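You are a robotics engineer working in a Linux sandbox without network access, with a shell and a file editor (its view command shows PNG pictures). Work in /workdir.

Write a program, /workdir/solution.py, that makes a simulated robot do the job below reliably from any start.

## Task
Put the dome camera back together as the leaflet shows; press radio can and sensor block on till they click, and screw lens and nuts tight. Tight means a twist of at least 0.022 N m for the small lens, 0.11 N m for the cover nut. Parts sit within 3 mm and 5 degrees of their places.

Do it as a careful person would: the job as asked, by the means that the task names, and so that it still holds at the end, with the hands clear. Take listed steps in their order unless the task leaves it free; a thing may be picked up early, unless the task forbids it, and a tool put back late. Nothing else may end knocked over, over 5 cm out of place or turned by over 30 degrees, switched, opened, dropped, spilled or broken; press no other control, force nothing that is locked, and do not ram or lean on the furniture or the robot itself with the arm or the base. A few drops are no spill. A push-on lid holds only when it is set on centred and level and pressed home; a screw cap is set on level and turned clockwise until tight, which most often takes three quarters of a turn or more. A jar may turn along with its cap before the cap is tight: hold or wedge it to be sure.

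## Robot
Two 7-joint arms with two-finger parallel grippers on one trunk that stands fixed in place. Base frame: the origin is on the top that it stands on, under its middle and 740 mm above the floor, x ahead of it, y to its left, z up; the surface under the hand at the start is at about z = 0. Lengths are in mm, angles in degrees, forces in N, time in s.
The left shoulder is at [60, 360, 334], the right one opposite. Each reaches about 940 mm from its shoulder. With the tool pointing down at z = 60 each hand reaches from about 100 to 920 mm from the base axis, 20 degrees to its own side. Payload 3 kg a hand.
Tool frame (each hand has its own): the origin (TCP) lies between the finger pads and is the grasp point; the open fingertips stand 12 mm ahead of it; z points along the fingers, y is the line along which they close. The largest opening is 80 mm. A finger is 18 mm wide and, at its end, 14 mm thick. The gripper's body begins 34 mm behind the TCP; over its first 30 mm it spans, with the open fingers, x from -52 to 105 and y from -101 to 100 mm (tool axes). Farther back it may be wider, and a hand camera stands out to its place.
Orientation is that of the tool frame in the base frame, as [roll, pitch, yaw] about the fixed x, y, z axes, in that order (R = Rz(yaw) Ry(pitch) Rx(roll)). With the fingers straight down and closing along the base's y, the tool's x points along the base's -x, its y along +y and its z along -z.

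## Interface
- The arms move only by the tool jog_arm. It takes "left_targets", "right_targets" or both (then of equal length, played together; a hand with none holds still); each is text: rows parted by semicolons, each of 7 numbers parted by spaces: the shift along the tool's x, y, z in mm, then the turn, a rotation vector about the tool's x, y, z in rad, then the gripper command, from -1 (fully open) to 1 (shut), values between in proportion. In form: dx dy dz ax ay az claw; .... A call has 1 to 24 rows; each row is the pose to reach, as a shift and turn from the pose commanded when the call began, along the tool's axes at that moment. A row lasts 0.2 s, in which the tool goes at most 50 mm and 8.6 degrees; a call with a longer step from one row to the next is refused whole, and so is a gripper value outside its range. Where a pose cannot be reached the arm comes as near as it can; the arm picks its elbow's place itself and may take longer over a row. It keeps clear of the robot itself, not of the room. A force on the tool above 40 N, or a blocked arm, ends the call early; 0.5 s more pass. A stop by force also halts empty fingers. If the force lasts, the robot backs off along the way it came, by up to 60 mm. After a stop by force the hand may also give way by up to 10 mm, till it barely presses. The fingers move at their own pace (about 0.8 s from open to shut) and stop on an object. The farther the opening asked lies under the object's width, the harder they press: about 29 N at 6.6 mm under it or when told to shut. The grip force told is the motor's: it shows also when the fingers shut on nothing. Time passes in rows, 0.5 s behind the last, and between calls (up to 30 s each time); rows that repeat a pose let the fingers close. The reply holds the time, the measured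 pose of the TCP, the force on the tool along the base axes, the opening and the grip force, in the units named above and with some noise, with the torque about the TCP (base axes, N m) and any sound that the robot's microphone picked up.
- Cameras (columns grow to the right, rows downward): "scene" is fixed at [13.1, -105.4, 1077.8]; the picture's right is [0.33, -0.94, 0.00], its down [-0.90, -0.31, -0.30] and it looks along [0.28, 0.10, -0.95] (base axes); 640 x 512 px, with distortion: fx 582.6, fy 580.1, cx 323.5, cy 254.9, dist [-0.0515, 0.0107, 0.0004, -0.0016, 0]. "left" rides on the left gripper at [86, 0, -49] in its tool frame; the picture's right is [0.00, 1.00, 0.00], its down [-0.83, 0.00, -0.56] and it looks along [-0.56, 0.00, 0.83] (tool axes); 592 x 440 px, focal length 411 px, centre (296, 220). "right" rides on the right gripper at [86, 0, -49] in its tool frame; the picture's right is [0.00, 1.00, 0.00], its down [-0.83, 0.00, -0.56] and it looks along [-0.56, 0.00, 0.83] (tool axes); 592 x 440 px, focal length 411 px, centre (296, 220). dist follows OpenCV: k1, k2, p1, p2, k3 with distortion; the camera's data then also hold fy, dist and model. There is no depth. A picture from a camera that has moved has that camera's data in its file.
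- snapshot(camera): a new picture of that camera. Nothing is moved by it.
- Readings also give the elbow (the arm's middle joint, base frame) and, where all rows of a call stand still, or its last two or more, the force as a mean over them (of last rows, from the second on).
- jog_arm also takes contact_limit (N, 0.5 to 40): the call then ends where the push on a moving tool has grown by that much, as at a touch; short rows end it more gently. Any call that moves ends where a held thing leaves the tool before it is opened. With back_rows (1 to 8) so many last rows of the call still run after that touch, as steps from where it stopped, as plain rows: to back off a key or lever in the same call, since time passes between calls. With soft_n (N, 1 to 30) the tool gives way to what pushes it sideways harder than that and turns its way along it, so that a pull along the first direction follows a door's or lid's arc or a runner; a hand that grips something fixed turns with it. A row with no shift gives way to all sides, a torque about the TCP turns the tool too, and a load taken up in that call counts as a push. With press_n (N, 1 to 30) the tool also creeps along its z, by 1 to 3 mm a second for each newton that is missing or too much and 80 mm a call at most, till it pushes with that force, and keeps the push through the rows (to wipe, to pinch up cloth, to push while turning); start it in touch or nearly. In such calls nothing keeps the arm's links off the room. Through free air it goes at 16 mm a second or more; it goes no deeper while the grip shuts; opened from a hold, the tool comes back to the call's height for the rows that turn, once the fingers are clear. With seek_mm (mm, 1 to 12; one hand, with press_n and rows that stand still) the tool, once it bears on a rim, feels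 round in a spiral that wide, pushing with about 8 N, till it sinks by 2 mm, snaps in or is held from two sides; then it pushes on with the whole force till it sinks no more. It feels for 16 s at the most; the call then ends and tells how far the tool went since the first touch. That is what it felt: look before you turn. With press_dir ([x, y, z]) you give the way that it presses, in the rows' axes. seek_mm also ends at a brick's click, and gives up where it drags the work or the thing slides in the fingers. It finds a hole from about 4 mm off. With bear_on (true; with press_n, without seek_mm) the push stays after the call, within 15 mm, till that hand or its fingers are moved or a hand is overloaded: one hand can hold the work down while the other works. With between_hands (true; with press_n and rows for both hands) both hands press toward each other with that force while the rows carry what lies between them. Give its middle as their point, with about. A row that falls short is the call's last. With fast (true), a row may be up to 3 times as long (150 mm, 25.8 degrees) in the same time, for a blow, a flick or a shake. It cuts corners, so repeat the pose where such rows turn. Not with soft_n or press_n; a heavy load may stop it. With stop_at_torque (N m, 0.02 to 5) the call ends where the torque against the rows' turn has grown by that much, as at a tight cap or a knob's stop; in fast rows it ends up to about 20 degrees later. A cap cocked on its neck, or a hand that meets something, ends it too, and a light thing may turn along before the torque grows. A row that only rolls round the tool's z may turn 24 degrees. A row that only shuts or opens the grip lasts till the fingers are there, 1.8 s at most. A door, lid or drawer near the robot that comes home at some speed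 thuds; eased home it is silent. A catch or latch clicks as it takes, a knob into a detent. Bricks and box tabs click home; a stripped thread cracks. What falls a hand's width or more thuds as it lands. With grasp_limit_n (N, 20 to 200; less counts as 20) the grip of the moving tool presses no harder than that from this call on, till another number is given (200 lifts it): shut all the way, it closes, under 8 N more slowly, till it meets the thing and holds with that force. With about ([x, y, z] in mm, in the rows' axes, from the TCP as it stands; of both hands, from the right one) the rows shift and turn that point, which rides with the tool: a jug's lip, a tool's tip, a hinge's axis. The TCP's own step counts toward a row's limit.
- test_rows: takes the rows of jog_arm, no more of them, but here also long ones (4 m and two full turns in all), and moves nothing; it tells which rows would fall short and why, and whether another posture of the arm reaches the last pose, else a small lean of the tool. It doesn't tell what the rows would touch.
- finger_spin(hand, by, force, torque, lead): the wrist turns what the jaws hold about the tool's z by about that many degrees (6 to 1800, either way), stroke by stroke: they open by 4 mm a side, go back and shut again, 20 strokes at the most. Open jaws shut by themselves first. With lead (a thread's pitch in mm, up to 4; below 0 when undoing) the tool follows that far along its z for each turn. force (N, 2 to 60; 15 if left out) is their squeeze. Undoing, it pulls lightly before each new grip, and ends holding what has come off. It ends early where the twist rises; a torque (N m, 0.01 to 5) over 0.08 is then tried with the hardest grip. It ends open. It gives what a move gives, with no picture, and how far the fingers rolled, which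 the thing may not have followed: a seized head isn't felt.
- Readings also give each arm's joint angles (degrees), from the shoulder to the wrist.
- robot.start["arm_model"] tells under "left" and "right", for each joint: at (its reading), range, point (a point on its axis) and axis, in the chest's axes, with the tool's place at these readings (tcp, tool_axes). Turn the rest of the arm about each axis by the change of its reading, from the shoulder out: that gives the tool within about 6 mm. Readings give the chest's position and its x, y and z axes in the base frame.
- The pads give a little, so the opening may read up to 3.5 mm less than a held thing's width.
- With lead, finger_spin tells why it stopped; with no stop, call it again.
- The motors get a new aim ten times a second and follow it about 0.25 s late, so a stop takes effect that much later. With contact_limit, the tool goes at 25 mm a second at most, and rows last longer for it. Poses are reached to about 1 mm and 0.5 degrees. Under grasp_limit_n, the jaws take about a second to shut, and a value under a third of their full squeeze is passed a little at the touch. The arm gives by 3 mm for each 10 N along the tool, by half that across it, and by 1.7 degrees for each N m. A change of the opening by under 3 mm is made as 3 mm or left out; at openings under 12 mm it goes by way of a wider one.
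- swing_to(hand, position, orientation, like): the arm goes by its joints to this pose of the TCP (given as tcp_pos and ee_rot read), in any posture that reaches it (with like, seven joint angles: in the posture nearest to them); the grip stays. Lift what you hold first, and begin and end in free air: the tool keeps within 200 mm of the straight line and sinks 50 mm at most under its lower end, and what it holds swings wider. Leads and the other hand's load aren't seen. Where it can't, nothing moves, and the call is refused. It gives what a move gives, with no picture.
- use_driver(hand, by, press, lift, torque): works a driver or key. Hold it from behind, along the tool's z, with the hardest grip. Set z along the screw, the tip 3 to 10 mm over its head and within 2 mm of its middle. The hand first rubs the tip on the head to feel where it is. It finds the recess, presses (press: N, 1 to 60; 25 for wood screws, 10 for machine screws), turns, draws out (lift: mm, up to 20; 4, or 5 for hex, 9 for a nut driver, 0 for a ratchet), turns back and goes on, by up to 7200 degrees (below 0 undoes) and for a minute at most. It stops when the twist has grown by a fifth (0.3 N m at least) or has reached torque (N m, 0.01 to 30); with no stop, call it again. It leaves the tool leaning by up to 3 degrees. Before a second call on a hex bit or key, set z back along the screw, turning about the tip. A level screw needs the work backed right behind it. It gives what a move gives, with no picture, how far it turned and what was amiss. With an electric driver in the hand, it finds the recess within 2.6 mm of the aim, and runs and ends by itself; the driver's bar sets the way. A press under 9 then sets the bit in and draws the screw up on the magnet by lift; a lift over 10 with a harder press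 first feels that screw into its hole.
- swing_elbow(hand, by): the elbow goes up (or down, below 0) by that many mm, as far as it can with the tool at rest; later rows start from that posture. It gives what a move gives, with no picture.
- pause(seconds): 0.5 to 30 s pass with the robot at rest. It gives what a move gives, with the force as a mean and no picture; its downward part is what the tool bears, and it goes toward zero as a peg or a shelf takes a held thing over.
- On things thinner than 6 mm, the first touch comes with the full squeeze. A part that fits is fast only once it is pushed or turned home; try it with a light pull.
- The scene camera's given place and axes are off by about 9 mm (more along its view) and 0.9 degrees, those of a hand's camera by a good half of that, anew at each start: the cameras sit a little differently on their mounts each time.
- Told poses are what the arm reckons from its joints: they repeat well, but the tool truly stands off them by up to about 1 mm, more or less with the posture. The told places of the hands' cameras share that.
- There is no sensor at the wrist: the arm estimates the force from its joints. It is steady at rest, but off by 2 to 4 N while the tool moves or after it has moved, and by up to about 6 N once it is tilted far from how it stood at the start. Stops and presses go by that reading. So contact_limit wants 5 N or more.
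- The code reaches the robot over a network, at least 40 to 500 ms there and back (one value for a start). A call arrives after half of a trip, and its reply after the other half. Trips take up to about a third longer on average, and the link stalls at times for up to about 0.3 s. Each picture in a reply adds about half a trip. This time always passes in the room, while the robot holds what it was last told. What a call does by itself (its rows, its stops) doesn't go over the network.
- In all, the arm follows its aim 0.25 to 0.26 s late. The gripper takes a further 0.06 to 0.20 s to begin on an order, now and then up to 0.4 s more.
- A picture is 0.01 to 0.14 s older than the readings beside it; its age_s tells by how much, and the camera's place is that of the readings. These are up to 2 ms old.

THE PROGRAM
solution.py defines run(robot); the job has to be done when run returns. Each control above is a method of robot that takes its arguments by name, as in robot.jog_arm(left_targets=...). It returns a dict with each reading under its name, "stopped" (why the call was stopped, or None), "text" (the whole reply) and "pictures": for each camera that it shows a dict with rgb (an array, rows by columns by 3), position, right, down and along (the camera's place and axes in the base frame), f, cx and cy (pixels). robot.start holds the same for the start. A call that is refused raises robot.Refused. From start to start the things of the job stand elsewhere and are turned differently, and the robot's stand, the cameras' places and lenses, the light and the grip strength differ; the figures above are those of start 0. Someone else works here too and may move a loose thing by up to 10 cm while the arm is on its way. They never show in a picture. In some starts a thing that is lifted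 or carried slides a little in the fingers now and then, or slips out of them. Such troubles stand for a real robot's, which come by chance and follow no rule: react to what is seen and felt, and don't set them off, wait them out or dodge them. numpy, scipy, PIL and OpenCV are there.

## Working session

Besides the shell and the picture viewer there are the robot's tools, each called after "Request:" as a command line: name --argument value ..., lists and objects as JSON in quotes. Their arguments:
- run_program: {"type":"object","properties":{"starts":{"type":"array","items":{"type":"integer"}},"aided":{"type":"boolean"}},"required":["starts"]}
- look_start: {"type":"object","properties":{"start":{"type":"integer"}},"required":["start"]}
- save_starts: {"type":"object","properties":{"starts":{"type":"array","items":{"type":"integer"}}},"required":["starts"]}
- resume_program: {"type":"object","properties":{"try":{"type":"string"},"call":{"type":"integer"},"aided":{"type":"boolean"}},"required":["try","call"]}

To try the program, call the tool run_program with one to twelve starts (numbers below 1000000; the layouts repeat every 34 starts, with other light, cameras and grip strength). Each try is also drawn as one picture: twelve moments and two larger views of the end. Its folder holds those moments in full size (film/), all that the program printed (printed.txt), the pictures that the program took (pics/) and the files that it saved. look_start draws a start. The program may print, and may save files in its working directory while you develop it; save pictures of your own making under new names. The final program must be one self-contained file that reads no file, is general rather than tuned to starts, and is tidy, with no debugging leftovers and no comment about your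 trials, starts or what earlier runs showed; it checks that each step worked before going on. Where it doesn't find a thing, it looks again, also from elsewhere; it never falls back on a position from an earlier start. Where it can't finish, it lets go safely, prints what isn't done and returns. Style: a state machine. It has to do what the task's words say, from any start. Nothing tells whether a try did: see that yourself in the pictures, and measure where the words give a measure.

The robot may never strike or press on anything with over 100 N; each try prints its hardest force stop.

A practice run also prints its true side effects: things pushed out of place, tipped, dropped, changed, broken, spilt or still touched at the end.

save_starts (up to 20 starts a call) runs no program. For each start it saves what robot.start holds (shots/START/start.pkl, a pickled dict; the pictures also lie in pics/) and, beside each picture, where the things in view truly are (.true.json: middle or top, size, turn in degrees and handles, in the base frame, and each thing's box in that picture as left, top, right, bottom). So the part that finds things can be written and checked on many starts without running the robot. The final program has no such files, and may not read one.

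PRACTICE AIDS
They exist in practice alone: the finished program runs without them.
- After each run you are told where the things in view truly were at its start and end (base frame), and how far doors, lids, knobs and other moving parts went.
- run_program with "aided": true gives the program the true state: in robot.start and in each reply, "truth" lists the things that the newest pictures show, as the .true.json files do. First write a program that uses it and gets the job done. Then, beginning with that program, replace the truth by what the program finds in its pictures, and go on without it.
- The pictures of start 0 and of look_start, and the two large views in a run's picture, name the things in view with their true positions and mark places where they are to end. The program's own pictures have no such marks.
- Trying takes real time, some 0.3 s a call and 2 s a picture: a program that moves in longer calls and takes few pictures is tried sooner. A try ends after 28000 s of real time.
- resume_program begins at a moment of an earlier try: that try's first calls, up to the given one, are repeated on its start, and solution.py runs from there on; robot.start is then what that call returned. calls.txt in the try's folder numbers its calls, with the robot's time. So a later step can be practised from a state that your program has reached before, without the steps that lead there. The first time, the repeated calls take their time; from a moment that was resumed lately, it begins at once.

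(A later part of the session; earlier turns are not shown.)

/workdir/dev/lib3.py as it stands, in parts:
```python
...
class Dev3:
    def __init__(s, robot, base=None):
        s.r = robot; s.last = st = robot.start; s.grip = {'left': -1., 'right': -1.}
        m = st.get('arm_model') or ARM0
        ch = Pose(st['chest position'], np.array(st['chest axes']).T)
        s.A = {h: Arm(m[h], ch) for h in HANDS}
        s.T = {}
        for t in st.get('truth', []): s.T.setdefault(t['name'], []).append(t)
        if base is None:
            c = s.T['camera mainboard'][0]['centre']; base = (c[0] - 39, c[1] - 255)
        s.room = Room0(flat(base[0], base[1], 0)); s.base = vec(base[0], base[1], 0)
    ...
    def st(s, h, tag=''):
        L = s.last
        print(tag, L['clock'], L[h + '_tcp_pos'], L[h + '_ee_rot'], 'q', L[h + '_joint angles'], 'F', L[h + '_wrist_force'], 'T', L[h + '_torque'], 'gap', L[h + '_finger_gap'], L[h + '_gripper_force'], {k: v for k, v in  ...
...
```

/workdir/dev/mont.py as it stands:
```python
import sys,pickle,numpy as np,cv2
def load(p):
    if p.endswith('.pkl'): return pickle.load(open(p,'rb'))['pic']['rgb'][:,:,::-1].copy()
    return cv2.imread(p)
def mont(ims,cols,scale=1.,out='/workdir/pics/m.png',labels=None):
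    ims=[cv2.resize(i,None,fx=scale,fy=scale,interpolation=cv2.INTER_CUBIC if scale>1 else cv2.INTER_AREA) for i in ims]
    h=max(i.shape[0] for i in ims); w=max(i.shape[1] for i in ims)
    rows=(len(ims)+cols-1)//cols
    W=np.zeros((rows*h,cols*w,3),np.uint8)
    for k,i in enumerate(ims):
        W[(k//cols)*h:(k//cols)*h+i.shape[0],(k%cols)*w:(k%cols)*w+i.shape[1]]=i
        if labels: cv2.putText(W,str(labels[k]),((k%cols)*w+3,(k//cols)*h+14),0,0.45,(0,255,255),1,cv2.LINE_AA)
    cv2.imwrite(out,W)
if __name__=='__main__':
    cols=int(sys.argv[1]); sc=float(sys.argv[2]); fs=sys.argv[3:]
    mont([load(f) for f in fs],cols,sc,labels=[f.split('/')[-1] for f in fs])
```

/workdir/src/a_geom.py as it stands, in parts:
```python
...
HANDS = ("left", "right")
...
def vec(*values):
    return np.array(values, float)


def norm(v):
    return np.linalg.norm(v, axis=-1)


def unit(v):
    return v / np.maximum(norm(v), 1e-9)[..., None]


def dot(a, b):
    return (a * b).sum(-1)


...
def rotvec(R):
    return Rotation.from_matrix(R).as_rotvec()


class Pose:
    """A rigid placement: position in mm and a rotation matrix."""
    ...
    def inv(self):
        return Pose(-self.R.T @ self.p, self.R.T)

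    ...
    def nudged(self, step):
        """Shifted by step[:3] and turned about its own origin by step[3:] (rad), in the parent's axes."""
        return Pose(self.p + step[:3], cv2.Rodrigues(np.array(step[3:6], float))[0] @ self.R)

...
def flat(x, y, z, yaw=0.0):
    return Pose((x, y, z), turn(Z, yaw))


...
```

View /workdir/pics/m.png

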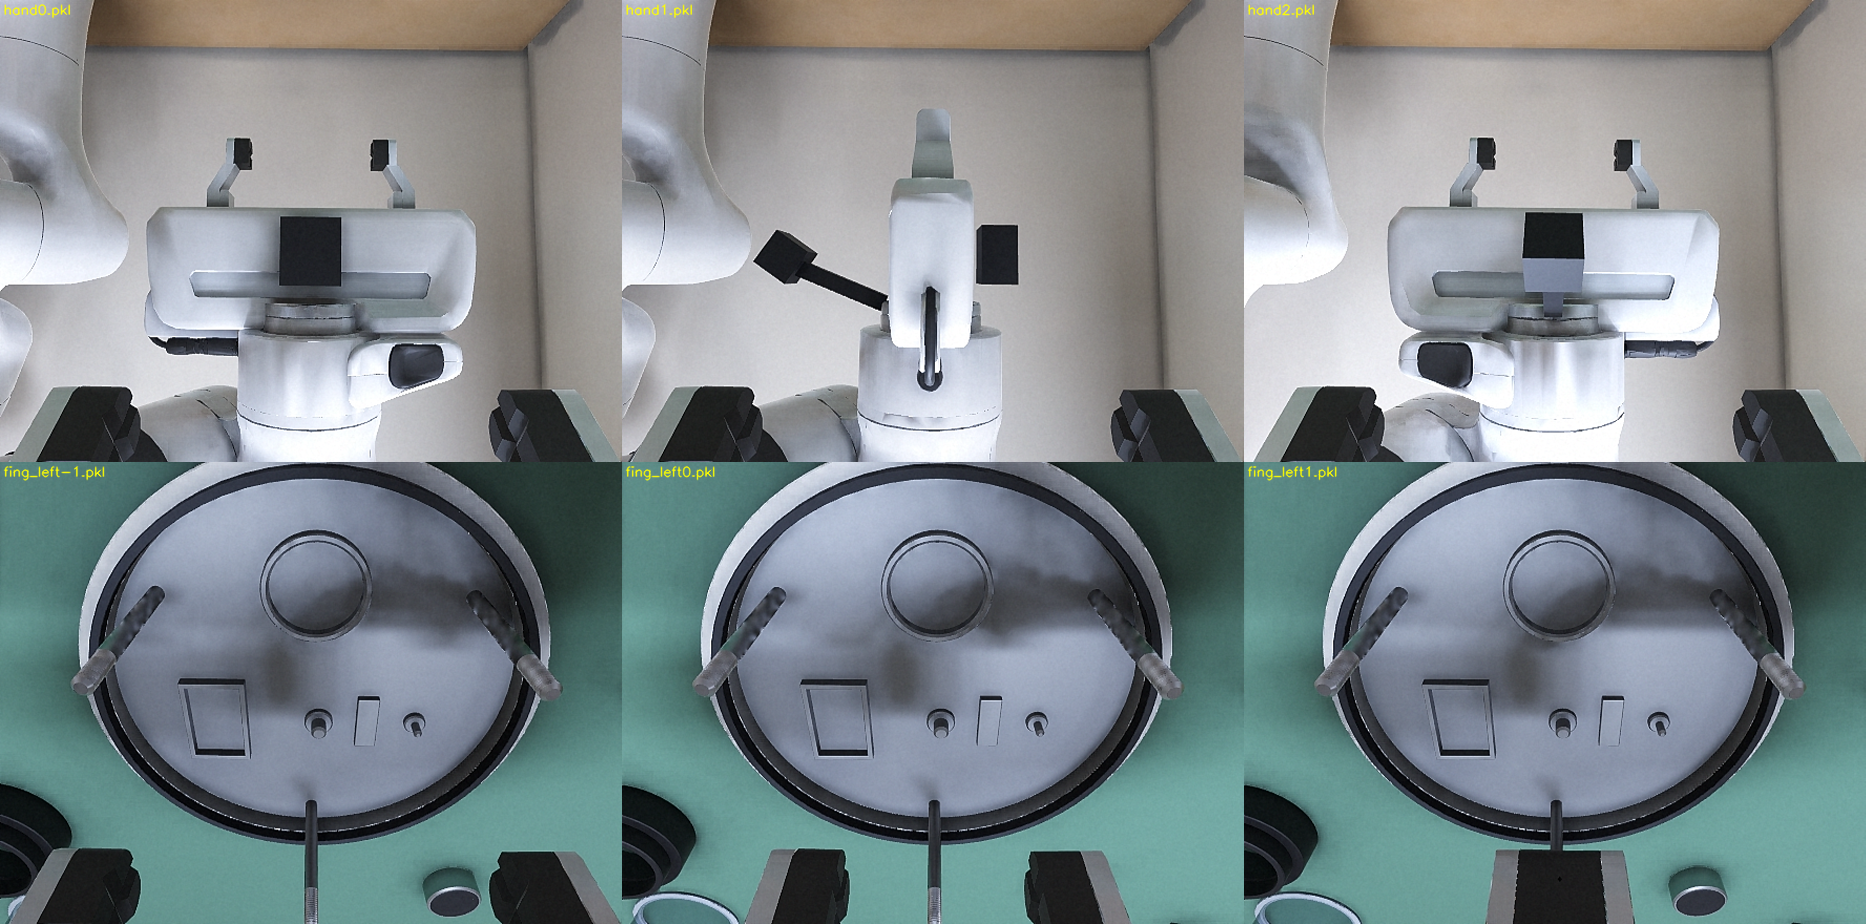

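```bash
cd /workdir/src; cat > c_shapes.py <<'E'


# ---------------------------------------------------------------- shapes

def circle(x, y, z, r, step):
    angles = np.linspace(0, 2 * np.pi, max(12, 4 * round(1.5 * r / step)), endpoint=False)
    c, s, zero = np.cos(angles), np.sin(angles), np.zeros_like(angles)
    return np.c_[x + r * c, y + r * s, zero + z, -s, c, zero]


def line(a, b, step):
    a, b = np.array(a, float), np.array(b, float)
    count = max(1, round(norm(b - a) / step) - 1)
    return np.c_[np.linspace(a, b, count + 2)[1:-1], np.tile(unit(b - a), (count, 1))]


def rectangle(x, y, length, width):
    return [(x + i * length / 2, y + j * width / 2) for i, j in ((1, 1), (-1, 1), (-1, -1), (1, -1))]


def slab_span(start, rate, low, high):
    """The stretch of each ray start + t * rate that lies between low and high."""
    rate = np.where(np.abs(rate) < 1e-9, 1e-9, rate)
    a, b = (low - start) / rate, (high - start) / rate
    return np.minimum(a, b), np.maximum(a, b)


class Round:
    """An upright cylinder, hollow if it has a bore; rims names the circles that show as edges."""

    def __init__(self, r, z0, z1, bore=0.0, at=(0, 0), rims="top foot side", solid=True):
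        self.r, self.z0, self.z1, self.bore, self.at = r, z0, z1, bore, np.array(at, float)
        self.rims, self.solid = rims.split(), solid

    def edges(self, eye, step):
        heights = [z for z, name in ((self.z1, "top"), (self.z0, "foot")) if name in self.rims]
        rows = [circle(*self.at, z, r, step) for z in heights for r in (self.r, self.bore) if r]
        away = eye[:2] - self.at
        if "side" in self.rims and norm(away) > 1.02 * self.r:
            for sign in (-1, 1):
                angle = math.atan2(away[1], away[0]) + sign * math.acos(self.r / norm(away))
                x, y = self.at + self.r * vec(math.cos(angle), math.sin(angle))
                rows.append(line((x, y, self.z0), (x, y, self.z1), step))
        return rows

    def _span(self, start, ray, r):
        p, d = start[:, :2] - self.at, ray[:, :2]
        a, b = dot(d, d) + 1e-12, dot(p, d)
        root = np.sqrt(np.maximum(b * b - a * (dot(p, p) - r * r), 0))
        return (-b - root) / a, (-b + root) / a

    def hides(self, start, ray):
        near, far = slab_span(start[:, 2], ray[:, 2], self.z0 + 0.05, self.z1 - 0.05)
        enter, leave = self._span(start, ray, self.r - 0.05)
        near, far = np.maximum(np.maximum(near, enter), 0), np.minimum(far, leave)
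        inside = np.maximum(far - near, 0)
        if self.bore:
            enter, leave = self._span(start, ray, self.bore + 0.05)
            inside -= np.maximum(np.minimum(far, leave) - np.maximum(near, enter), 0)
        return inside > 0.01


class Prism:
    """An upright prism over a convex outline (counter-clockwise)."""

    def __init__(self, outline, z0, z1, rims="top foot side", solid=True):
        self.outline, self.z0, self.z1 = np.array(outline, float), z0, z1
        self.rims, self.solid = rims.split(), solid
        sides = unit(np.roll(self.outline, -1, 0) - self.outline)
        self.normals = np.c_[sides[:, 1], -sides[:, 0]]

    def edges(self, eye, step):
        heights = [z for z, name in ((self.z1, "top"), (self.z0, "foot")) if name in self.rims]
        pairs = list(zip(self.outline, np.roll(self.outline, -1, 0)))
        rows = [line((*a, z), (*b, z), step) for z in heights for a, b in pairs]
        if "side" in self.rims:
            rows += [line((*a, self.z0), (*a, self.z1), step) for a in self.outline]
        return rows

    def hides(self, start, ray):
        near, far = slab_span(start[:, 2], ray[:, 2], self.z0 + 0.05, self.z1 - 0.05)
        enter, leave = slab_span(start[:, :2] @ self.normals.T, ray[:, :2] @ self.normals.T,
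                                 -1e4, dot(self.outline, self.normals) - 0.05)
        return np.minimum(far, leave.min(1)) - np.maximum(np.maximum(near, enter.max(1)), 0) > 0.01


def box(length, width, z0, z1, at=(0, 0), **options):
    return Prism(rectangle(*at, length, width), z0, z1, **options)


def ring_mark(r, z, at=(0, 0)):
    return Round(r, z, z, at=at, rims="top", solid=False)


def box_mark(length, width, z, at=(0, 0)):
    return box(length, width, z, z, at, rims="top", solid=False)


def hidden_by(shape, points, eye):
    rays = unit(eye - points)
    hidden = np.zeros(len(points), bool)
    for piece in shape:
        if piece.solid:
            hidden |= piece.hides(points, rays)
    return hidden


def finger_shape(gap):
    return [box(19, depth, z0, z1, at=(0, side * (gap / 2 + inner + depth / 2)), rims="")
            for side in (-1, 1) for inner, depth, z0, z1 in ((0, 15, -8, 12.5), (6, 22, -34, -8))]
E
cat > d_view.py <<'E'


# ---------------------------------------------------------------- pictures and edge fitting

class View:
    """One picture of a hand's camera with the poses that belong to it."""

    def __init__(self, picture, tool, mount, gap):
        self.image = picture["rgb"].astype(np.float32)
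        self.soft = cv2.GaussianBlur(self.image, (0, 0), 0.7)
        self.f, self.centre = float(picture["f"]), vec(picture["cx"], picture["cy"])
        self.tool, self.camera, self.fingers = tool, tool * mount, finger_shape(gap)

    def pixels(self, in_camera):
        return in_camera[..., :2] / np.maximum(in_camera[..., 2:], 1.0) * self.f + self.centre

    def project(self, points):
        return self.pixels(self.camera.inv()(points))

    def on_level(self, pixels, z):
        """Where the rays through these pixels meet the level z."""
        pixels = np.asarray(pixels, float)
        rays = np.concatenate([(pixels - self.centre) / self.f, np.ones((*pixels.shape[:-1], 1))], -1) @ self.camera.R.T
        return self.camera.p + rays * ((z - self.camera.p[2]) / np.minimum(rays[..., 2:], -1e-3))

    def sample(self, pixels, image=None):
        spots = pixels.reshape(-1, 2).astype(np.float32)
        padded = np.zeros((-(-max(len(spots), 1) // 1024) * 1024, 2), np.float32)
        padded[:len(spots)] = spots
        values = cv2.remap(self.soft if image is None else image, padded.reshape(-1, 1024, 2), None,
                           cv2.INTER_LINEAR, borderMode=cv2.BORDER_REPLICATE)
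        return values.reshape(len(padded), -1)[:len(spots)].reshape(*pixels.shape[:-1], -1)

    def shows(self, points, others=(), border=4):
        """Which points lie in the picture and are not behind the fingers or the other (shape, pose) pairs."""
        local = self.camera.inv()(points)
        pixels, size = self.pixels(local), self.image.shape[1::-1]
        seen = (local[:, 2] > 20) & (pixels > border).all(1) & (pixels < vec(*size) - 1 - border).all(1)
        for shape, pose in ((self.fingers, self.tool), *others):
            back = pose.inv()
            seen &= ~hidden_by(shape, back(points), back(self.camera.p))
        return seen

    def outline(self, shape, pose, others=(), spacing=4.0):
        """Visible edge points of a shape with their directions, in the shape's own axes."""
        eye = pose.inv()(self.camera.p)
        step = spacing * norm(eye) / self.f
        rows = np.vstack([row for piece in shape for row in piece.edges(eye, step)])
        return rows[self.shows(pose(rows[:, :3]), others) & ~hidden_by(shape, rows[:, :3], eye)]

    def edge_frames(self, rows, in_camera):
        """Pixels of edge points, and unit vectors along and across the edges."""
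        spots = self.pixels(in_camera(rows[:, :3]))
        along = unit(self.pixels(in_camera(rows[:, :3] + 0.05 * rows[:, 3:])) - spots)
        return spots, along, along[:, ::-1] * (1, -1)

    def match(self, spots, along, across, reach):
        """Offset across each edge to the best step in colour, and that step's contrast."""
        offsets = np.arange(-reach - 1, reach + 1.01, 0.5)
        strip = (spots[:, None, None] + offsets[:, None, None] * across[:, None, None]
                 + vec(-1.3, 0, 1.3)[:, None] * along[:, None, None])
        profile = self.sample(strip).mean(2)
        slope = norm(profile[:, 2:] - profile[:, :-2]) / (profile.mean((1, 2))[:, None] + 25)
        before, middle, after = slope[:, :-2], slope[:, 1:-1], slope[:, 2:]
        offsets = offsets[2:-2]
        merit = np.sqrt(middle) * ((middle >= before) & (middle >= after)) * np.exp(-(offsets / reach) ** 2)
        rows, best = np.arange(len(spots)), merit.argmax(1)
        a, b, c = before[rows, best], middle[rows, best], after[rows, best]
        shift = np.clip(0.5 * (a - c) / np.minimum(a - 2 * b + c, -1e-9), -0.5, 0.5)
        return offsets[best] + 0.5 * shift, b * (merit[rows, best] > 0)


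def edge_weight(contrast):
    return np.clip((contrast - 0.02) / 0.08, 0, 1)


def fit_edges(shape, views, placed, spread, reaches, others=()):
    """Parameters x that lay the shape's edges on the pictures; placed(x, view) gives (shape pose, camera pose).

    Also returns the share of the edge points that found a clear edge close by, and their number.
    """
    x, support, count = np.zeros(len(spread)), 0.0, 0
    prior = np.diag(1 / np.asarray(spread, float) ** 2)

    def in_camera(values, view):
        pose, camera = placed(values, view)
        return camera.inv() * pose

    for reach in reaches:
        slopes, offsets, weights = [], [], []
        for view in views:
            pose, view.camera = placed(x, view)
            rows = view.outline(shape, pose, others)
            if len(rows) < 6:
                continue
            spots, along, across = view.edge_frames(rows, in_camera(x, view))
            offset, contrast = view.match(spots, along, across, reach)
            moved = [view.pixels(in_camera(x + step, view)(rows[:, :3])) for step in 1e-4 * np.eye(len(x))]
            slopes.append(dot(np.array(moved) - spots, across).T / 1e-4)
            offsets.append(offset)
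            weights.append(edge_weight(contrast))
        if not slopes:
            return x, 0.0, 0
        J, offset, weight = np.vstack(slopes), np.concatenate(offsets), np.concatenate(weights)
        step = np.zeros_like(x)
        for scale in (reach, reach / 2, reach / 3, reach / 4):
            trust = weight / (1 + ((offset - J @ step) / scale) ** 2) ** 2
            step = np.linalg.solve((J.T * trust) @ J + prior, (J.T * trust) @ offset - prior @ x)
        x = x + step
        support, count = float(np.mean(weight * (np.abs(offset - J @ step) < 1.0))), len(offset)
    return x, support, count


class Fit:
    """A shape's pose as fitted to pictures, moving only within spread (3 shifts in mm, 3 turns in degrees)."""

    def __init__(self, shape, views, guess, spread, reaches=(5, 3, 2), others=(), axes=None):
        axes = np.eye(3) if axes is None else axes
        spread = np.array(spread, float) * np.repeat([1, math.pi / 180], 3)
        free = spread > 0

        def pose_at(x):
            step = np.zeros(6)
            step[free] = x
            return guess.nudged(np.r_[axes @ step[:3], axes @ step[3:]])

        x, self.support, self.count = fit_edges(shape, views, lambda x, view: (pose_at(x), view.camera),
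                                                spread[free], reaches, others)
        self.pose = pose_at(x)
E
cd ../dev; cat > vis.py <<'E'
import pickle,sys,glob,time
for f in sorted(glob.glob('/workdir/src/[a-f]_*.py')): exec(open(f).read())
sys.path.insert(0,'/workdir/dev')
from mont import mont
np.set_printoptions(precision=2,suppress=True,linewidth=170)
def campose(p): return Pose(p['position'],Rotation.from_matrix(np.c_[p['right'],p['down'],p['along']]).as_matrix())
_a=math.atan2(0.5624,0.8269)
NOM=Pose((86,0,-49),np.c_[Y,(-math.cos(_a),0,-math.sin(_a)),(-math.sin(_a),0,math.cos(_a))])
def load(f,mount=None,hand=None):
    d=pickle.load(open(f,'rb')); tool=campose(d['pic'])*NOM.inv()
    h=d.get('hand',hand)
    v=View(d['pic'],tool,mount or NOM,d.get(f'{h}_finger_gap',d.get('last',{}).get(f'{h}_finger_gap',80))); v.d=d; v.hand=h; return v
def draw(v,items,sc=3,crop=None,others=()):
    im=cv2.resize(np.clip(v.image[:,:,::-1]*min(2.5,max(1,110/v.image.mean())),0,255).astype(np.uint8),None,fx=sc,fy=sc,interpolation=cv2.INTER_CUBIC)
    allp=[]
    for shape,pose in items:
        rows=v.outline(shape,pose,others); uv=v.project(pose(rows[:,:3])); allp.append(uv)
        for u in uv: cv2.circle(im,tuple(np.round(((u+0.5)*sc-0.5)*8).astype(int)),8,(0,0,255),-1,cv2.LINE_AA,3)
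    if crop:
        uv=np.vstack(allp) if allp and len(np.vstack(allp)) else np.array([[296,220]]); c=((uv.min(0)+uv.max(0))/2*sc).astype(int); h=crop//2
        im=cv2.copyMakeBorder(im,h,h,h,h,0)[c[1]:c[1]+crop,c[0]:c[0]+crop]
    return im
def geofit(make,par,free,views,poses,reaches=(4,3,2,2,1.5),extra=None):
    """offline: fit the shape's dimensions and a 6-dof pose for each view"""
    par=dict(par); poses=list(poses)
    for reach in reaches:
        Js=[];O=[];W=[]; n=len(free)
        for k,v in enumerate(views):
            eye=poses[k].inv()(v.camera.p); step=3*norm(eye)/v.f
            def rows(p): return np.vstack([r for pc in make(**p) for r in pc.edges(eye,step)])
            r0=rows(par); ok=v.shows(poses[k](r0[:,:3]))&~hidden_by(make(**par),r0[:,:3],eye)
            ic=v.camera.inv()*poses[k]; s,al,ac=v.edge_frames(r0[ok],ic); o,c=v.match(s,al,ac,reach)
            J=np.zeros((ok.sum(),n+6*len(views)+6))
            for i,name in enumerate(free):
                r1=rows({**par,name:par[name]+1e-5})
                if len(r1)==len(r0): J[:,i]=dot(v.pixels(ic(r1[ok,:3]))-s,ac)/1e-5
            for i in range(6):
                J[:,n+6*k+i]=J[:,-6+i]=dot(v.project(poses[k].nudged(1e-5*np.eye(6)[i])(r0[ok,:3]))-s,ac)/1e-5
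            Js.append(J);O.append(o);W.append(edge_weight(c))
        J=np.vstack(Js);o=np.concatenate(O);w=np.concatenate(W)
        pr=np.diag(1/np.r_[np.full(n,1.5),np.tile([.15,.15,.15,.0005,.0005,.0005],len(views)),extra if extra is not None else [3,3,1e-4,1e-6,1e-6,.05]]**2); st=np.zeros(J.shape[1])
        for sc in (reach,reach/2,reach/3,reach/4):
            t=w/(1+((o-J@st)/sc)**2)**2; st=np.linalg.solve((J.T*t)@J+pr,(J.T*t)@o)
        for i,name in enumerate(free): par[name]+=st[i]
        poses=[p.nudged(st[n+6*k:n+6*k+6]+st[-6:]) for k,p in enumerate(poses)]
    print('support',np.mean(w*(np.abs(o-J@st)<1)).round(2),{k:round(float(x),2) for k,x in par.items()})
    return par,poses
E
cat > g1.py <<'E'
from vis import *
def base(R=78,zr=14,go=75,gi=71.5,zg=17,fl=4,sx=62,bx=-35.56,by=50.8,sr=2.4,st=60,spx=-40,spi=14.3,spo=17.3,sph=7,dx=14,dy=-37,dl=37,dw=25,dli=31.5,dwi=19.5,px=14,p1=2,p2=39,b1=5.2,b2=4,bh=7,r1=2.5,r2=1.5,h1=13,h2=13,ry=21,rl=22,rw=8):
    return [Round(R,0,zr,bore=gi,rims='foot side'),ring_mark(R,zr),Round(go,zr,zg,bore=gi,rims='top foot'),ring_mark(gi,fl),Round(gi,0,fl,rims=''),
      *[Round(sr,fl,st,at=a) for a in((sx,0),(bx,by),(bx,-by))],Round(spo,fl,sph,bore=spi,at=(spx,0),rims='top foot'),
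      box(dl,dw,fl,sph,(dx,dy),rims='top',solid=False),box_mark(dli,dwi,sph,(dx,dy)),
      Round(b1,fl,bh,at=(px,p1)),Round(b2,fl,bh,at=(px,p2)),Round(r1,bh,h1,at=(px,p1)),Round(r2,bh,h2,at=(px,p2)),box(rl,rw,fl,bh,(px,ry))]
import inspect
def defaults(f): return {k:float(p.default) for k,p in inspect.signature(f).parameters.items()}
def calib(shape,vs,B,m0=NOM,reaches=(16,10,6,4,3,2,2)):
    def placed(x,v): return B.nudged(np.r_[x[6:9],0,0,x[9]]), v.tool*m0.nudged(x[:6])
    x,s,n=fit_edges(shape,vs,placed,[5,5,5,.01,.01,.01,5,5,3,.05],reaches); print(x[:3],np.degrees(x[3:6]),x[6:9],np.degrees(x[9]),s,n)
    return m0.nudged(x[:6]),B.nudged(np.r_[x[6:9],0,0,x[9]])
if __name__=='__main__':
    par=defaults(base); ims=[]
    for h in HANDS:
        vs=[load(f'../runs/007_start0/cal_{h}{k}.pkl') for k in range(8)]
        m,B=calib(base(**par),vs,flat(300,45,8))
        ims+=[draw(vs[k],[(base(**par),B)],1.6) for k in (1,4)]
    mont(ims,2)
E
python3 g1.py
```

```text
[ 2.3  -0.25  1.06] [ 0.36 -0.31 -0.06] [-0.45 -0.64  1.54] -0.3743981064446212 0.5493590235710144 13198
[0.82 0.   1.1 ] [ 1.17 -0.95 -0.75] [ 0.33  0.17 -1.19] 0.8374042229807328 0.3759706914424896 13111
```

View /workdir/pics/m.png

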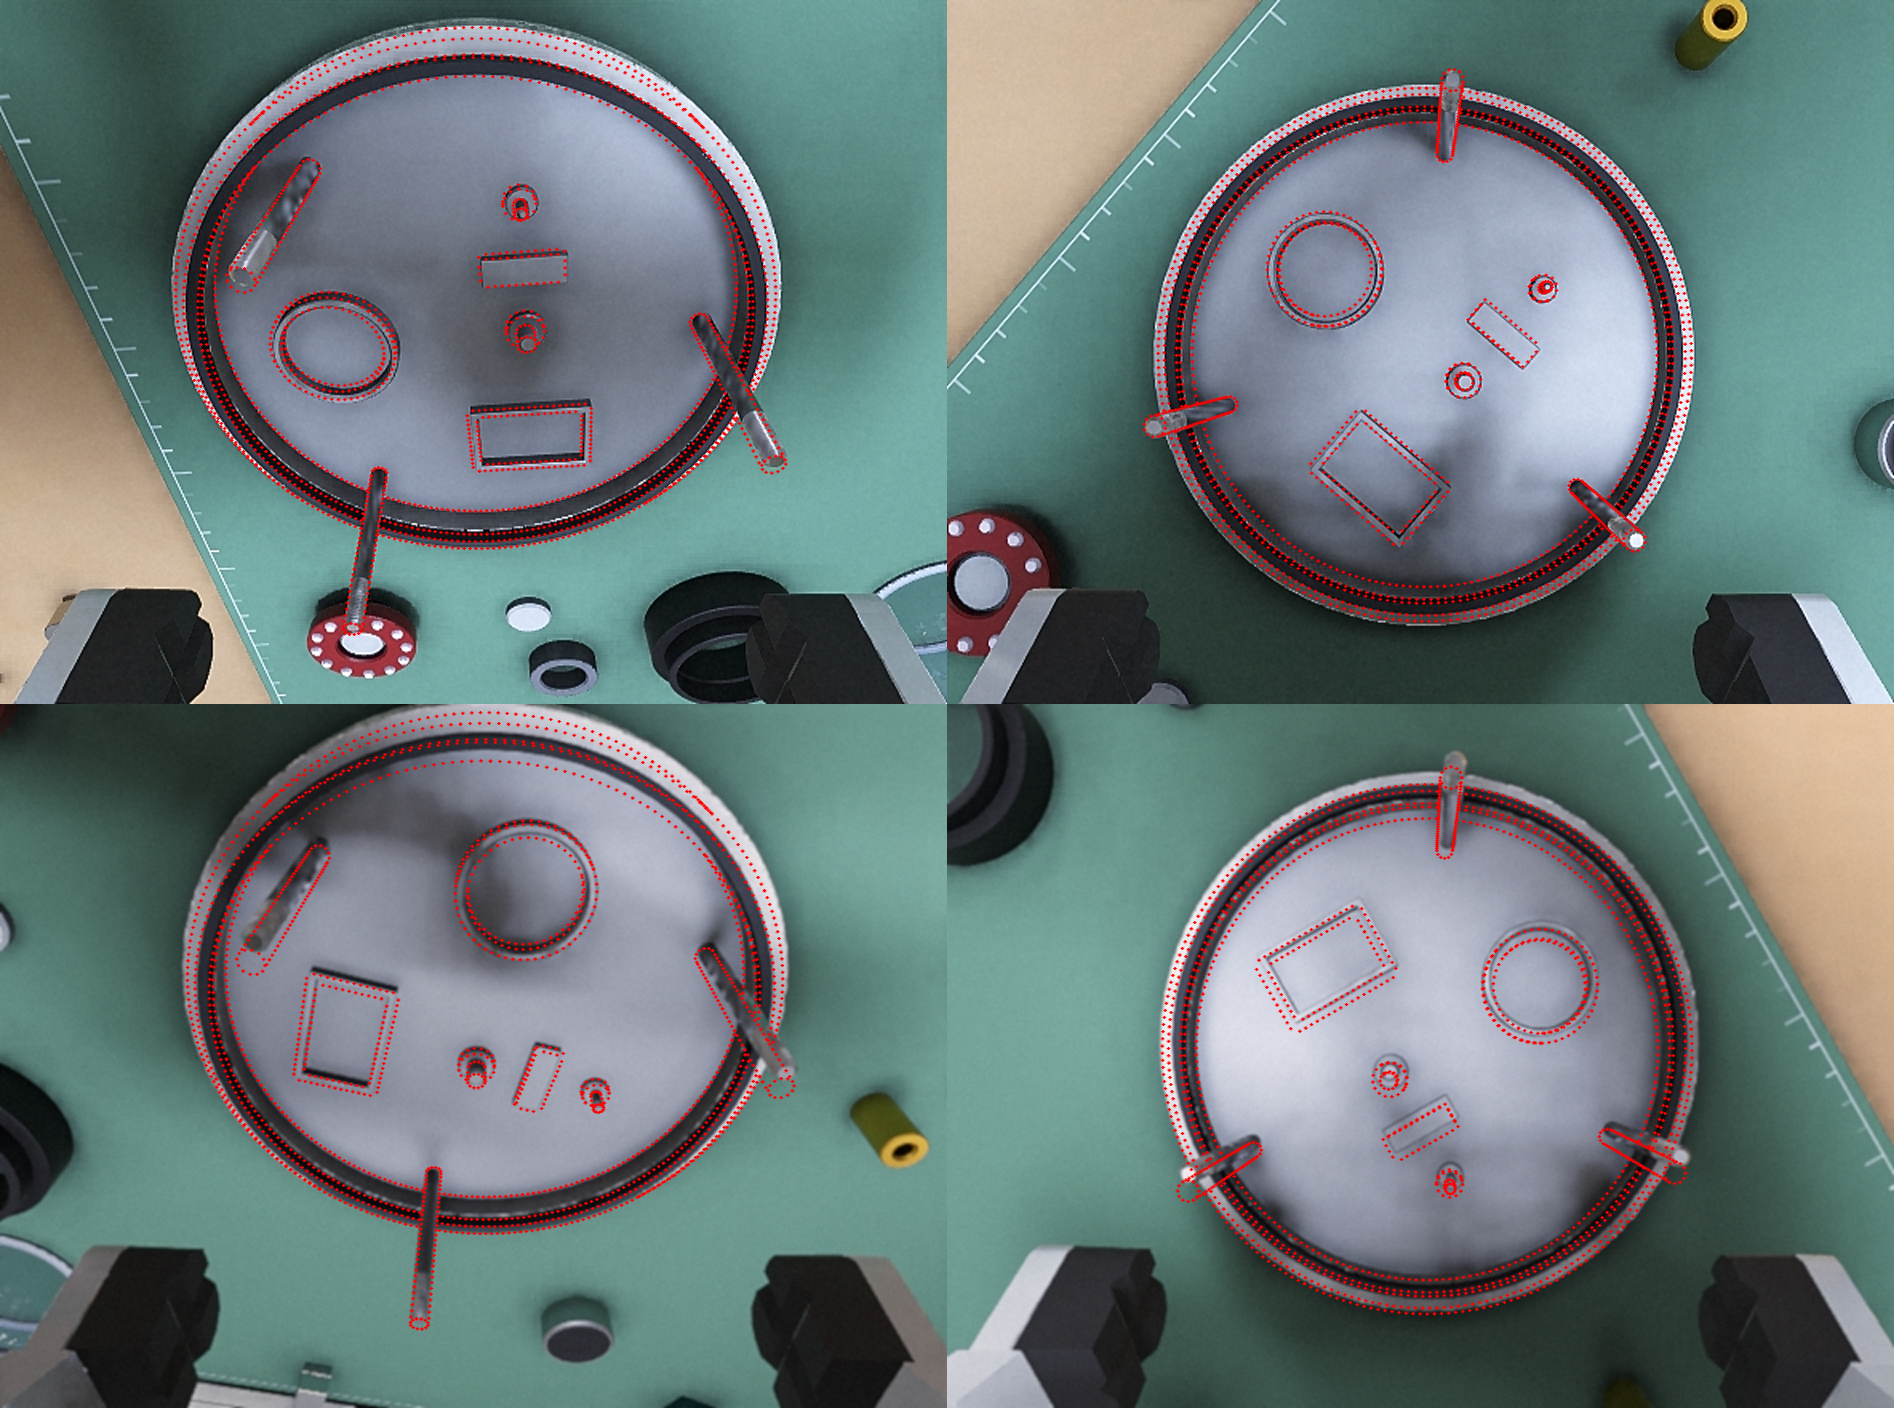

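```bash
cd /workdir/dev; python3 - <<'E'
from vis import *
v=load('../runs/007_start0/cal_left5.pkl'); w=load('../runs/007_start0/cal_left4.pkl'); f=load('../runs/007_start0/fing_left0.pkl')
def c(v,x,y,r=45): return cv2.resize(np.clip(v.image[max(0,y-r):y+r,x-r:x+r,::-1]*1.4,0,255).astype(np.uint8),(450,450),interpolation=cv2.INTER_CUBIC)
mont([c(f,500,195),c(f,100,195),c(f,345,245,60),c(f,310,350),c(v,296,75),c(v,460,190),c(w,296,70),c(w,120,255)],4)
E
```

```text
(no output)
```

View /workdir/pics/m.png

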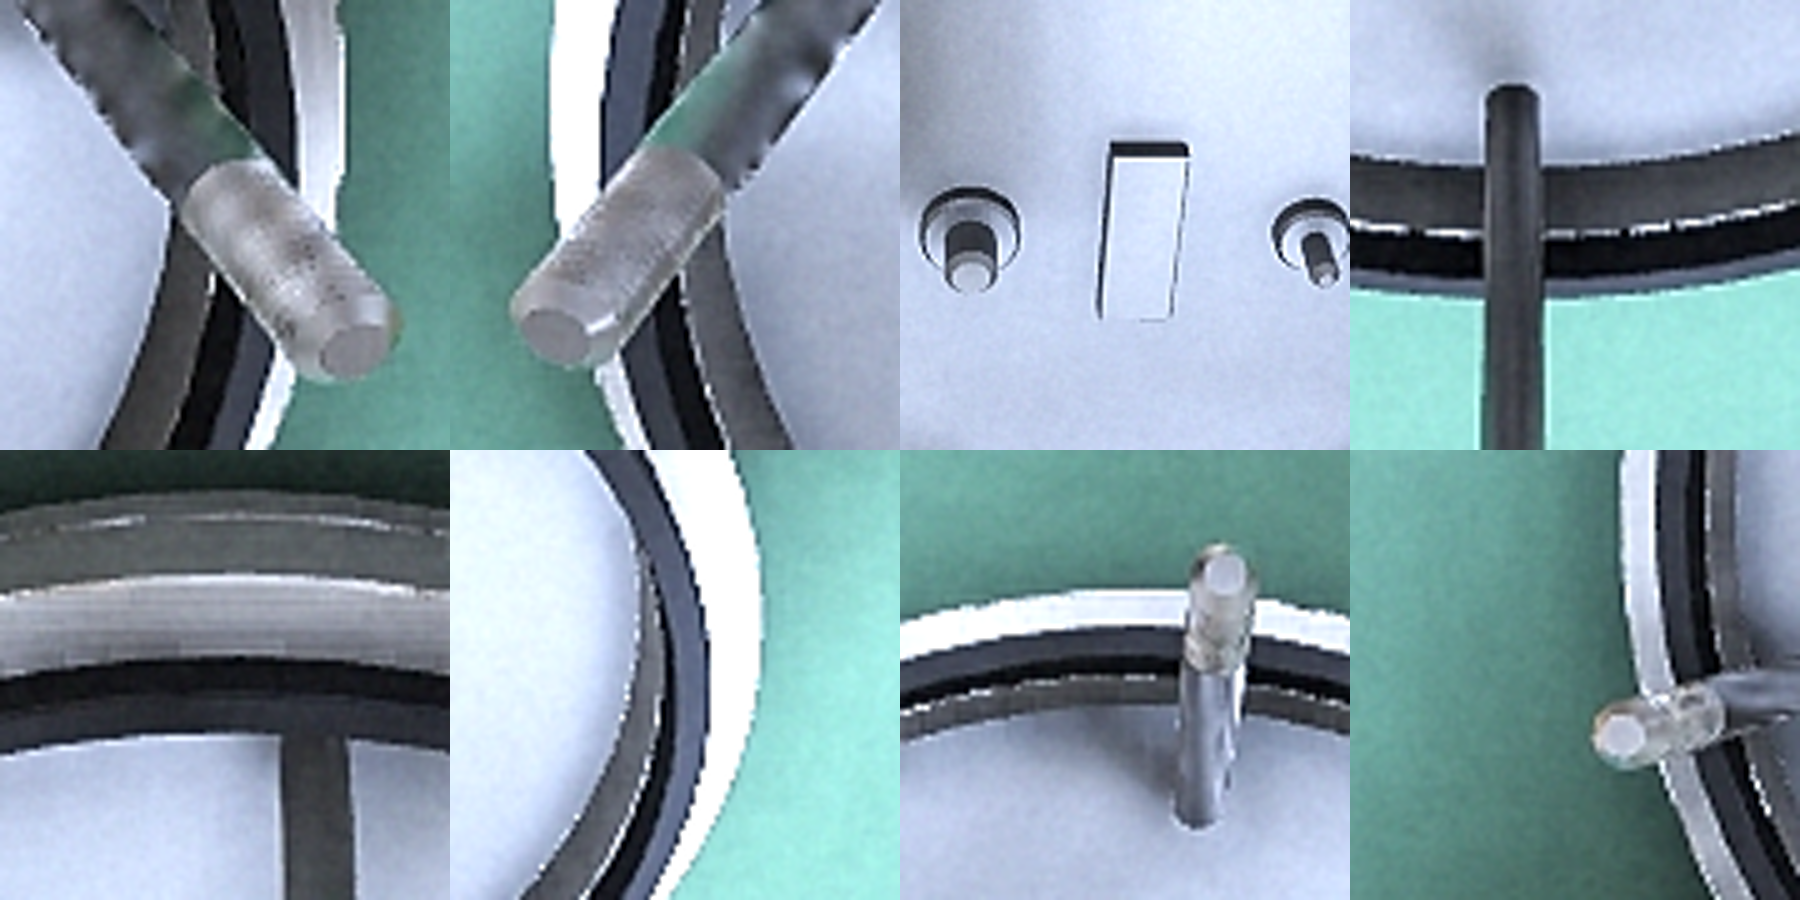

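```bash
cd /workdir/src; python3 - <<'E'
import re
s=open('c_shapes.py').read()
s=s.replace('''def circle(x, y, z, r, step):''','''# An edge point is a row: position, direction, tone (1 if brighter on its left seen from above, -1 if darker, else 0).

def circle(x, y, z, r, step, tone=0):''').replace("-s, c, zero]","-s, c, zero, zero + tone]")
s=s.replace("def line(a, b, step):","def line(a, b, step, tone=0):").replace("np.tile(unit(b - a), (count, 1))]","np.tile([*unit(b - a), tone], (count, 1))]")
s=s.replace('''rims="top foot side", solid=True):
        self.r, self.z0, self.z1, self.bore, self.at = r, z0, z1, bore, np.array(at, float)
        self.rims, self.solid = rims.split(), solid''','''rims="top foot side", solid=True, tone=0):
        self.r, self.z0, self.z1, self.bore, self.at = r, z0, z1, bore, np.array(at, float)
        self.rims, self.solid, self.tone = rims.split(), solid, tone''')
s=s.replace("circle(*self.at, z, r, step) for","circle(*self.at, z, r, step, self.tone) for")
s=s.replace('''rims="top foot side", solid=True):
        self.outline, self.z0, self.z1 = np.array(outline, float), z0, z1
        self.rims, self.solid = rims.split(), solid''','''rims="top foot side", solid=True, tone=0):
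        self.outline, self.z0, self.z1 = np.array(outline, float), z0, z1
        self.rims, self.solid, self.tone = rims.split(), solid, tone''')
s=s.replace("line((*a, z), (*b, z), step) for","line((*a, z), (*b, z), step, self.tone) for")
s=s.replace('''def ring_mark(r, z, at=(0, 0)):
    return Round(r, z, z, at=at, rims="top", solid=False)''','''def ring_mark(r, z, at=(0, 0), tone=0):
    return Round(r, z, z, at=at, rims="top", solid=False, tone=tone)''')
s=s.replace('''def box_mark(length, width, z, at=(0, 0)):
    return box(length, width, z, z, at, rims="top", solid=False)''','''def box_mark(length, width, z, at=(0, 0), tone=0):
    return box(length, width, z, z, at, rims="top", solid=False, tone=tone)''')
open('c_shapes.py','w').write(s)
s=open('d_view.py').read()
s=s.replace("0.05 * rows[:, 3:])","0.05 * rows[:, 3:6])")
s=s.replace("def match(self, spots, along, across, reach):","def match(self, spots, along, across, tone, reach):")
s=s.replace('''        slope = norm(profile[:, 2:] - profile[:, :-2]) / (profile.mean((1, 2))[:, None] + 25)
''','''        change = profile[:, 2:] - profile[:, :-2]
        slope = norm(change) * (change.sum(-1) * tone[:, None] >= 0) / (profile.mean((1, 2))[:, None] + 25)
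''')
s=s.replace("view.match(spots, along, across, reach)","view.match(spots, along, across, rows[:, 6], reach)")
open('d_view.py','w').write(s)
s=open('../dev/vis.py').read()
s=s.replace("v.match(s,al,ac,reach)","v.match(s,al,ac,r0[ok,6],reach)")
open('../dev/vis.py','w').write(s)
E
cd ../dev; cat > g1.py <<'E'
from vis import *
import inspect
def base(R=78,zr=11,go=73,gi=70,zg=15,fl=4,sx=62,bx=-35.56,by=50.8,sr=2.5,st=60,tr=1.5,spx=-40,spi=14.5,spo=17.3,sph=7,dx=14,dy=-37,dl=37,dw=25,dli=32,dwi=20,px=14,p1=2,p2=39,b1=5.2,b2=4,bh=7,r1=2.5,r2=1.5,h1=12,h2=12,ry=21,rl=22,rw=8,coarse=0):
    S=((sx,0),(bx,by),(bx,-by))
    c=[Round(R,0,zr,bore=gi,rims=''),Round(go,zr,zg,bore=gi,rims=''),ring_mark(go,zr,tone=-1),ring_mark(gi,fl,tone=1),Round(gi,0,fl,rims='')]
    if coarse: return c+[Round(sr,fl,st-1,at=a,rims='') for a in S]+[ring_mark(gi,zg,tone=1)]
    return c+[ring_mark(R,zr,tone=1),ring_mark(gi,zg,tone=1),
      *[Round(sr,fl,st-1,at=a,rims='foot side') for a in S],*[ring_mark(tr,st,at=a) for a in S],Round(spo,fl,sph,bore=spi,at=(spx,0),rims='top foot'),
      box(dl,dw,fl,sph,(dx,dy),rims='top',solid=False),box_mark(dli,dwi,sph,(dx,dy)),
      Round(b1,fl,bh,at=(px,p1)),Round(b2,fl,bh,at=(px,p2)),Round(r1,bh,h1,at=(px,p1)),Round(r2,bh,h2,at=(px,p2)),box(rl,rw,fl,bh,(px,ry))]
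def defaults(f): return {k:float(p.default) for k,p in inspect.signature(f).parameters.items()}
def calib(shape,vs,B,m0=NOM,reaches=(16,10,6,4,3,2,2),zs=3):
    def placed(x,v): return B.nudged(np.r_[x[6:9],0,0,x[9]]), v.tool*m0.nudged(x[:6])
    x,s,n=fit_edges(shape,vs,placed,[5,5,5,.01,.01,.01,5,5,zs,.05],reaches); m=m0.nudged(x[:6]); B=B.nudged(np.r_[x[6:9],0,0,x[9]])
    for v in vs: v.camera=v.tool*m
    print(m.p,np.degrees(rotvec(m.R@NOM.R.T)),B.p,round(B.yaw,2),round(s,2),n)
    return m,B
if __name__=='__main__':
    par=defaults(base); ims=[]; V={h:[load(f'../runs/007_start0/cal_{h}{k}.pkl') for k in range(8)] for h in HANDS}; M={};BB={}
    for h in HANDS:
        m,B=calib(base(**{**par,'coarse':1}),V[h],flat(300,45,8),reaches=(30,20,10,6))
        M[h],BB[h]=calib(base(**par),V[h],B,m,reaches=(6,4,3,2))
    for it in range(3):
        par,_=geofit(base,par,[k for k in par if k not in('coarse','R','fl')],V['left'],[BB['left']]*8,extra=[3,3,3,1e-6,1e-6,.05])
        for h in HANDS: M[h],BB[h]=calib(base(**par),V[h],BB[h],M[h],reaches=(4,3,2,2))
    for h in HANDS:
        for v in V[h]:
            F=Fit(base(**par),[v],BB[h],[2,2,0,0,0,2],(3,2,2)); print(h,F.pose.p,round(F.pose.yaw,2),round(F.support,2))
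        ims+=[draw(V[h][k],[(base(**par),BB[h])],1.6) for k in (1,4)]
    pickle.dump((M,BB,par),open('cal0.pkl','wb'))
    mont(ims,2)
E
python3 g1.py
```

```text
[ 86.18  -0.28 -47.05] [ 0.61 -0.16 -0.45] [299.74  44.32  10.71] -0.01 0.42 3313
[ 86.19  -0.25 -45.55] [ 0.52 -0.32 -0.3 ] [299.73  44.35  10.99] -0.02 0.51 9996
[ 80.91  -1.37 -50.98] [ 0.83  0.27 -0.48] [300.23  44.31  10.24] -0.03 0.47 3305
[ 81.05  -1.26 -49.61] [ 0.71  0.09 -0.23] [300.24  44.3   10.72] -0.04 0.53 9925
support 0.85 {'R': 78.0, 'zr': 11.19, 'go': 72.75, 'gi': 69.92, 'zg': 12.25, 'fl': 4.0, 'sx': 61.06, 'bx': -35.0, 'by': 50.0, 'sr': 2.49, 'st': 57.57, 'tr': 1.45, 'spx': -38.53, 'spi': 14.98, 'spo': 16.68, 'sph': 7.09, 'dx': 14.01, 'dy': -35.98, 'dl': 34.6, 'dw': 22.72, 'dli': 31.74, 'dwi': 19.66, 'px': 13.98, 'p1': 2.03, 'p2': 38.05, 'b1': 5.34, 'b2': 4.06, 'bh': 6.43, 'r1': 2.76, 'r2': 1.47, 'h1': 11.91, 'h2': 11.8, 'ry': 20.26, 'rl': 21.06, 'rw': 7.53, 'coarse': 0.0}
[ 86.    -0.29 -45.1 ] [ 0.23 -0.33  0.1 ] [299.77  44.47  10.96] -0.55 0.68 10044
[ 80.59  -1.2  -49.7 ] [ 0.72  0.22 -0.21] [300.25  44.29  10.63] -0.0 0.79 9918
support 0.85 {'R': 78.0, 'zr': 11.31, 'go': 72.75, 'gi': 69.97, 'zg': 12.27, 'fl': 4.0, 'sx': 61.06, 'bx': -35.02, 'by': 49.96, 'sr': 2.48, 'st': 57.68, 'tr': 1.46, 'spx': -38.35, 'spi': 15.2, 'spo': 16.57, 'sph': 7.1, 'dx': 14.02, 'dy': -35.99, 'dl': 34.58, 'dw': 22.7, 'dli': 31.75, 'dwi': 19.68, 'px': 13.98, 'p1': 2.02, 'p2': 38.05, 'b1': 5.34, 'b2': 4.07, 'bh': 6.35, 'r1': 2.76, 'r2': 1.47, 'h1': 12.0, 'h2': 11.91, 'ry': 20.15, 'rl': 21.08, 'rw': 7.33, 'coarse': 0.0}
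[ 85.94  -0.26 -45.09] [ 0.23 -0.31  0.12] [299.76  44.46  10.81] -0.56 0.69 10071
[ 80.52  -1.19 -49.77] [ 0.72  0.25 -0.21] [300.25  44.28  10.54] 0.01 0.79 9943
support 0.86 {'R': 78.0, 'zr': 11.34, 'go': 72.75, 'gi': 69.98, 'zg': 12.27, 'fl': 4.0, 'sx': 61.06, 'bx': -35.02, 'by': 49.95, 'sr': 2.48, 'st': 57.71, 'tr': 1.46, 'spx': -38.27, 'spi': 15.27, 'spo': 16.52, 'sph': 7.17, 'dx': 13.3, 'dy': -35.22, 'dl': 33.12, 'dw': 21.16, 'dli': 33.12, 'dwi': 21.16, 'px': 13.97, 'p1': 2.02, 'p2': 38.04, 'b1': 5.34, 'b2': 4.07, 'bh': 6.39, 'r1': 2.76, 'r2': 1.47, 'h1': 12.03, 'h2': 11.95, 'ry': 20.15, 'rl': 21.08, 'rw': 7.33, 'coarse': 0.0}
[ 85.91  -0.19 -45.15] [ 0.22 -0.3   0.16] [299.77  44.46  10.84] -0.59 0.69 10082
[ 80.53  -1.15 -49.81] [ 0.72  0.25 -0.19] [300.25  44.29  10.56] -0.01 0.8 9938
left [299.77  44.53  10.84] -0.66 0.82
left [299.83  44.52  10.84] -0.71 0.82
left [299.9   44.55  10.84] -0.71 0.84
left [299.14  44.88  10.84] -0.44 0.55
left [299.72  43.87  10.84] -0.5 0.91
left [299.02  43.77  10.84] -0.73 0.81
left [299.67  44.38  10.84] -0.56 0.91
left [299.99  44.41  10.84] -0.67 0.88
right [300.29  44.25  10.56] -0.07 0.79
right [300.12  44.21  10.56] -0.09 0.78
right [300.33  44.39  10.56] -0.12 0.76
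right [300.14  44.31  10.56] 0.06 0.76
right [300.3   44.35  10.56] 0.04 0.91
right [300.08  44.37  10.56] 0.02 0.73
right [300.29  44.2   10.56] 0.0 0.92
right [300.3   44.16  10.56] 0.02 0.78
```

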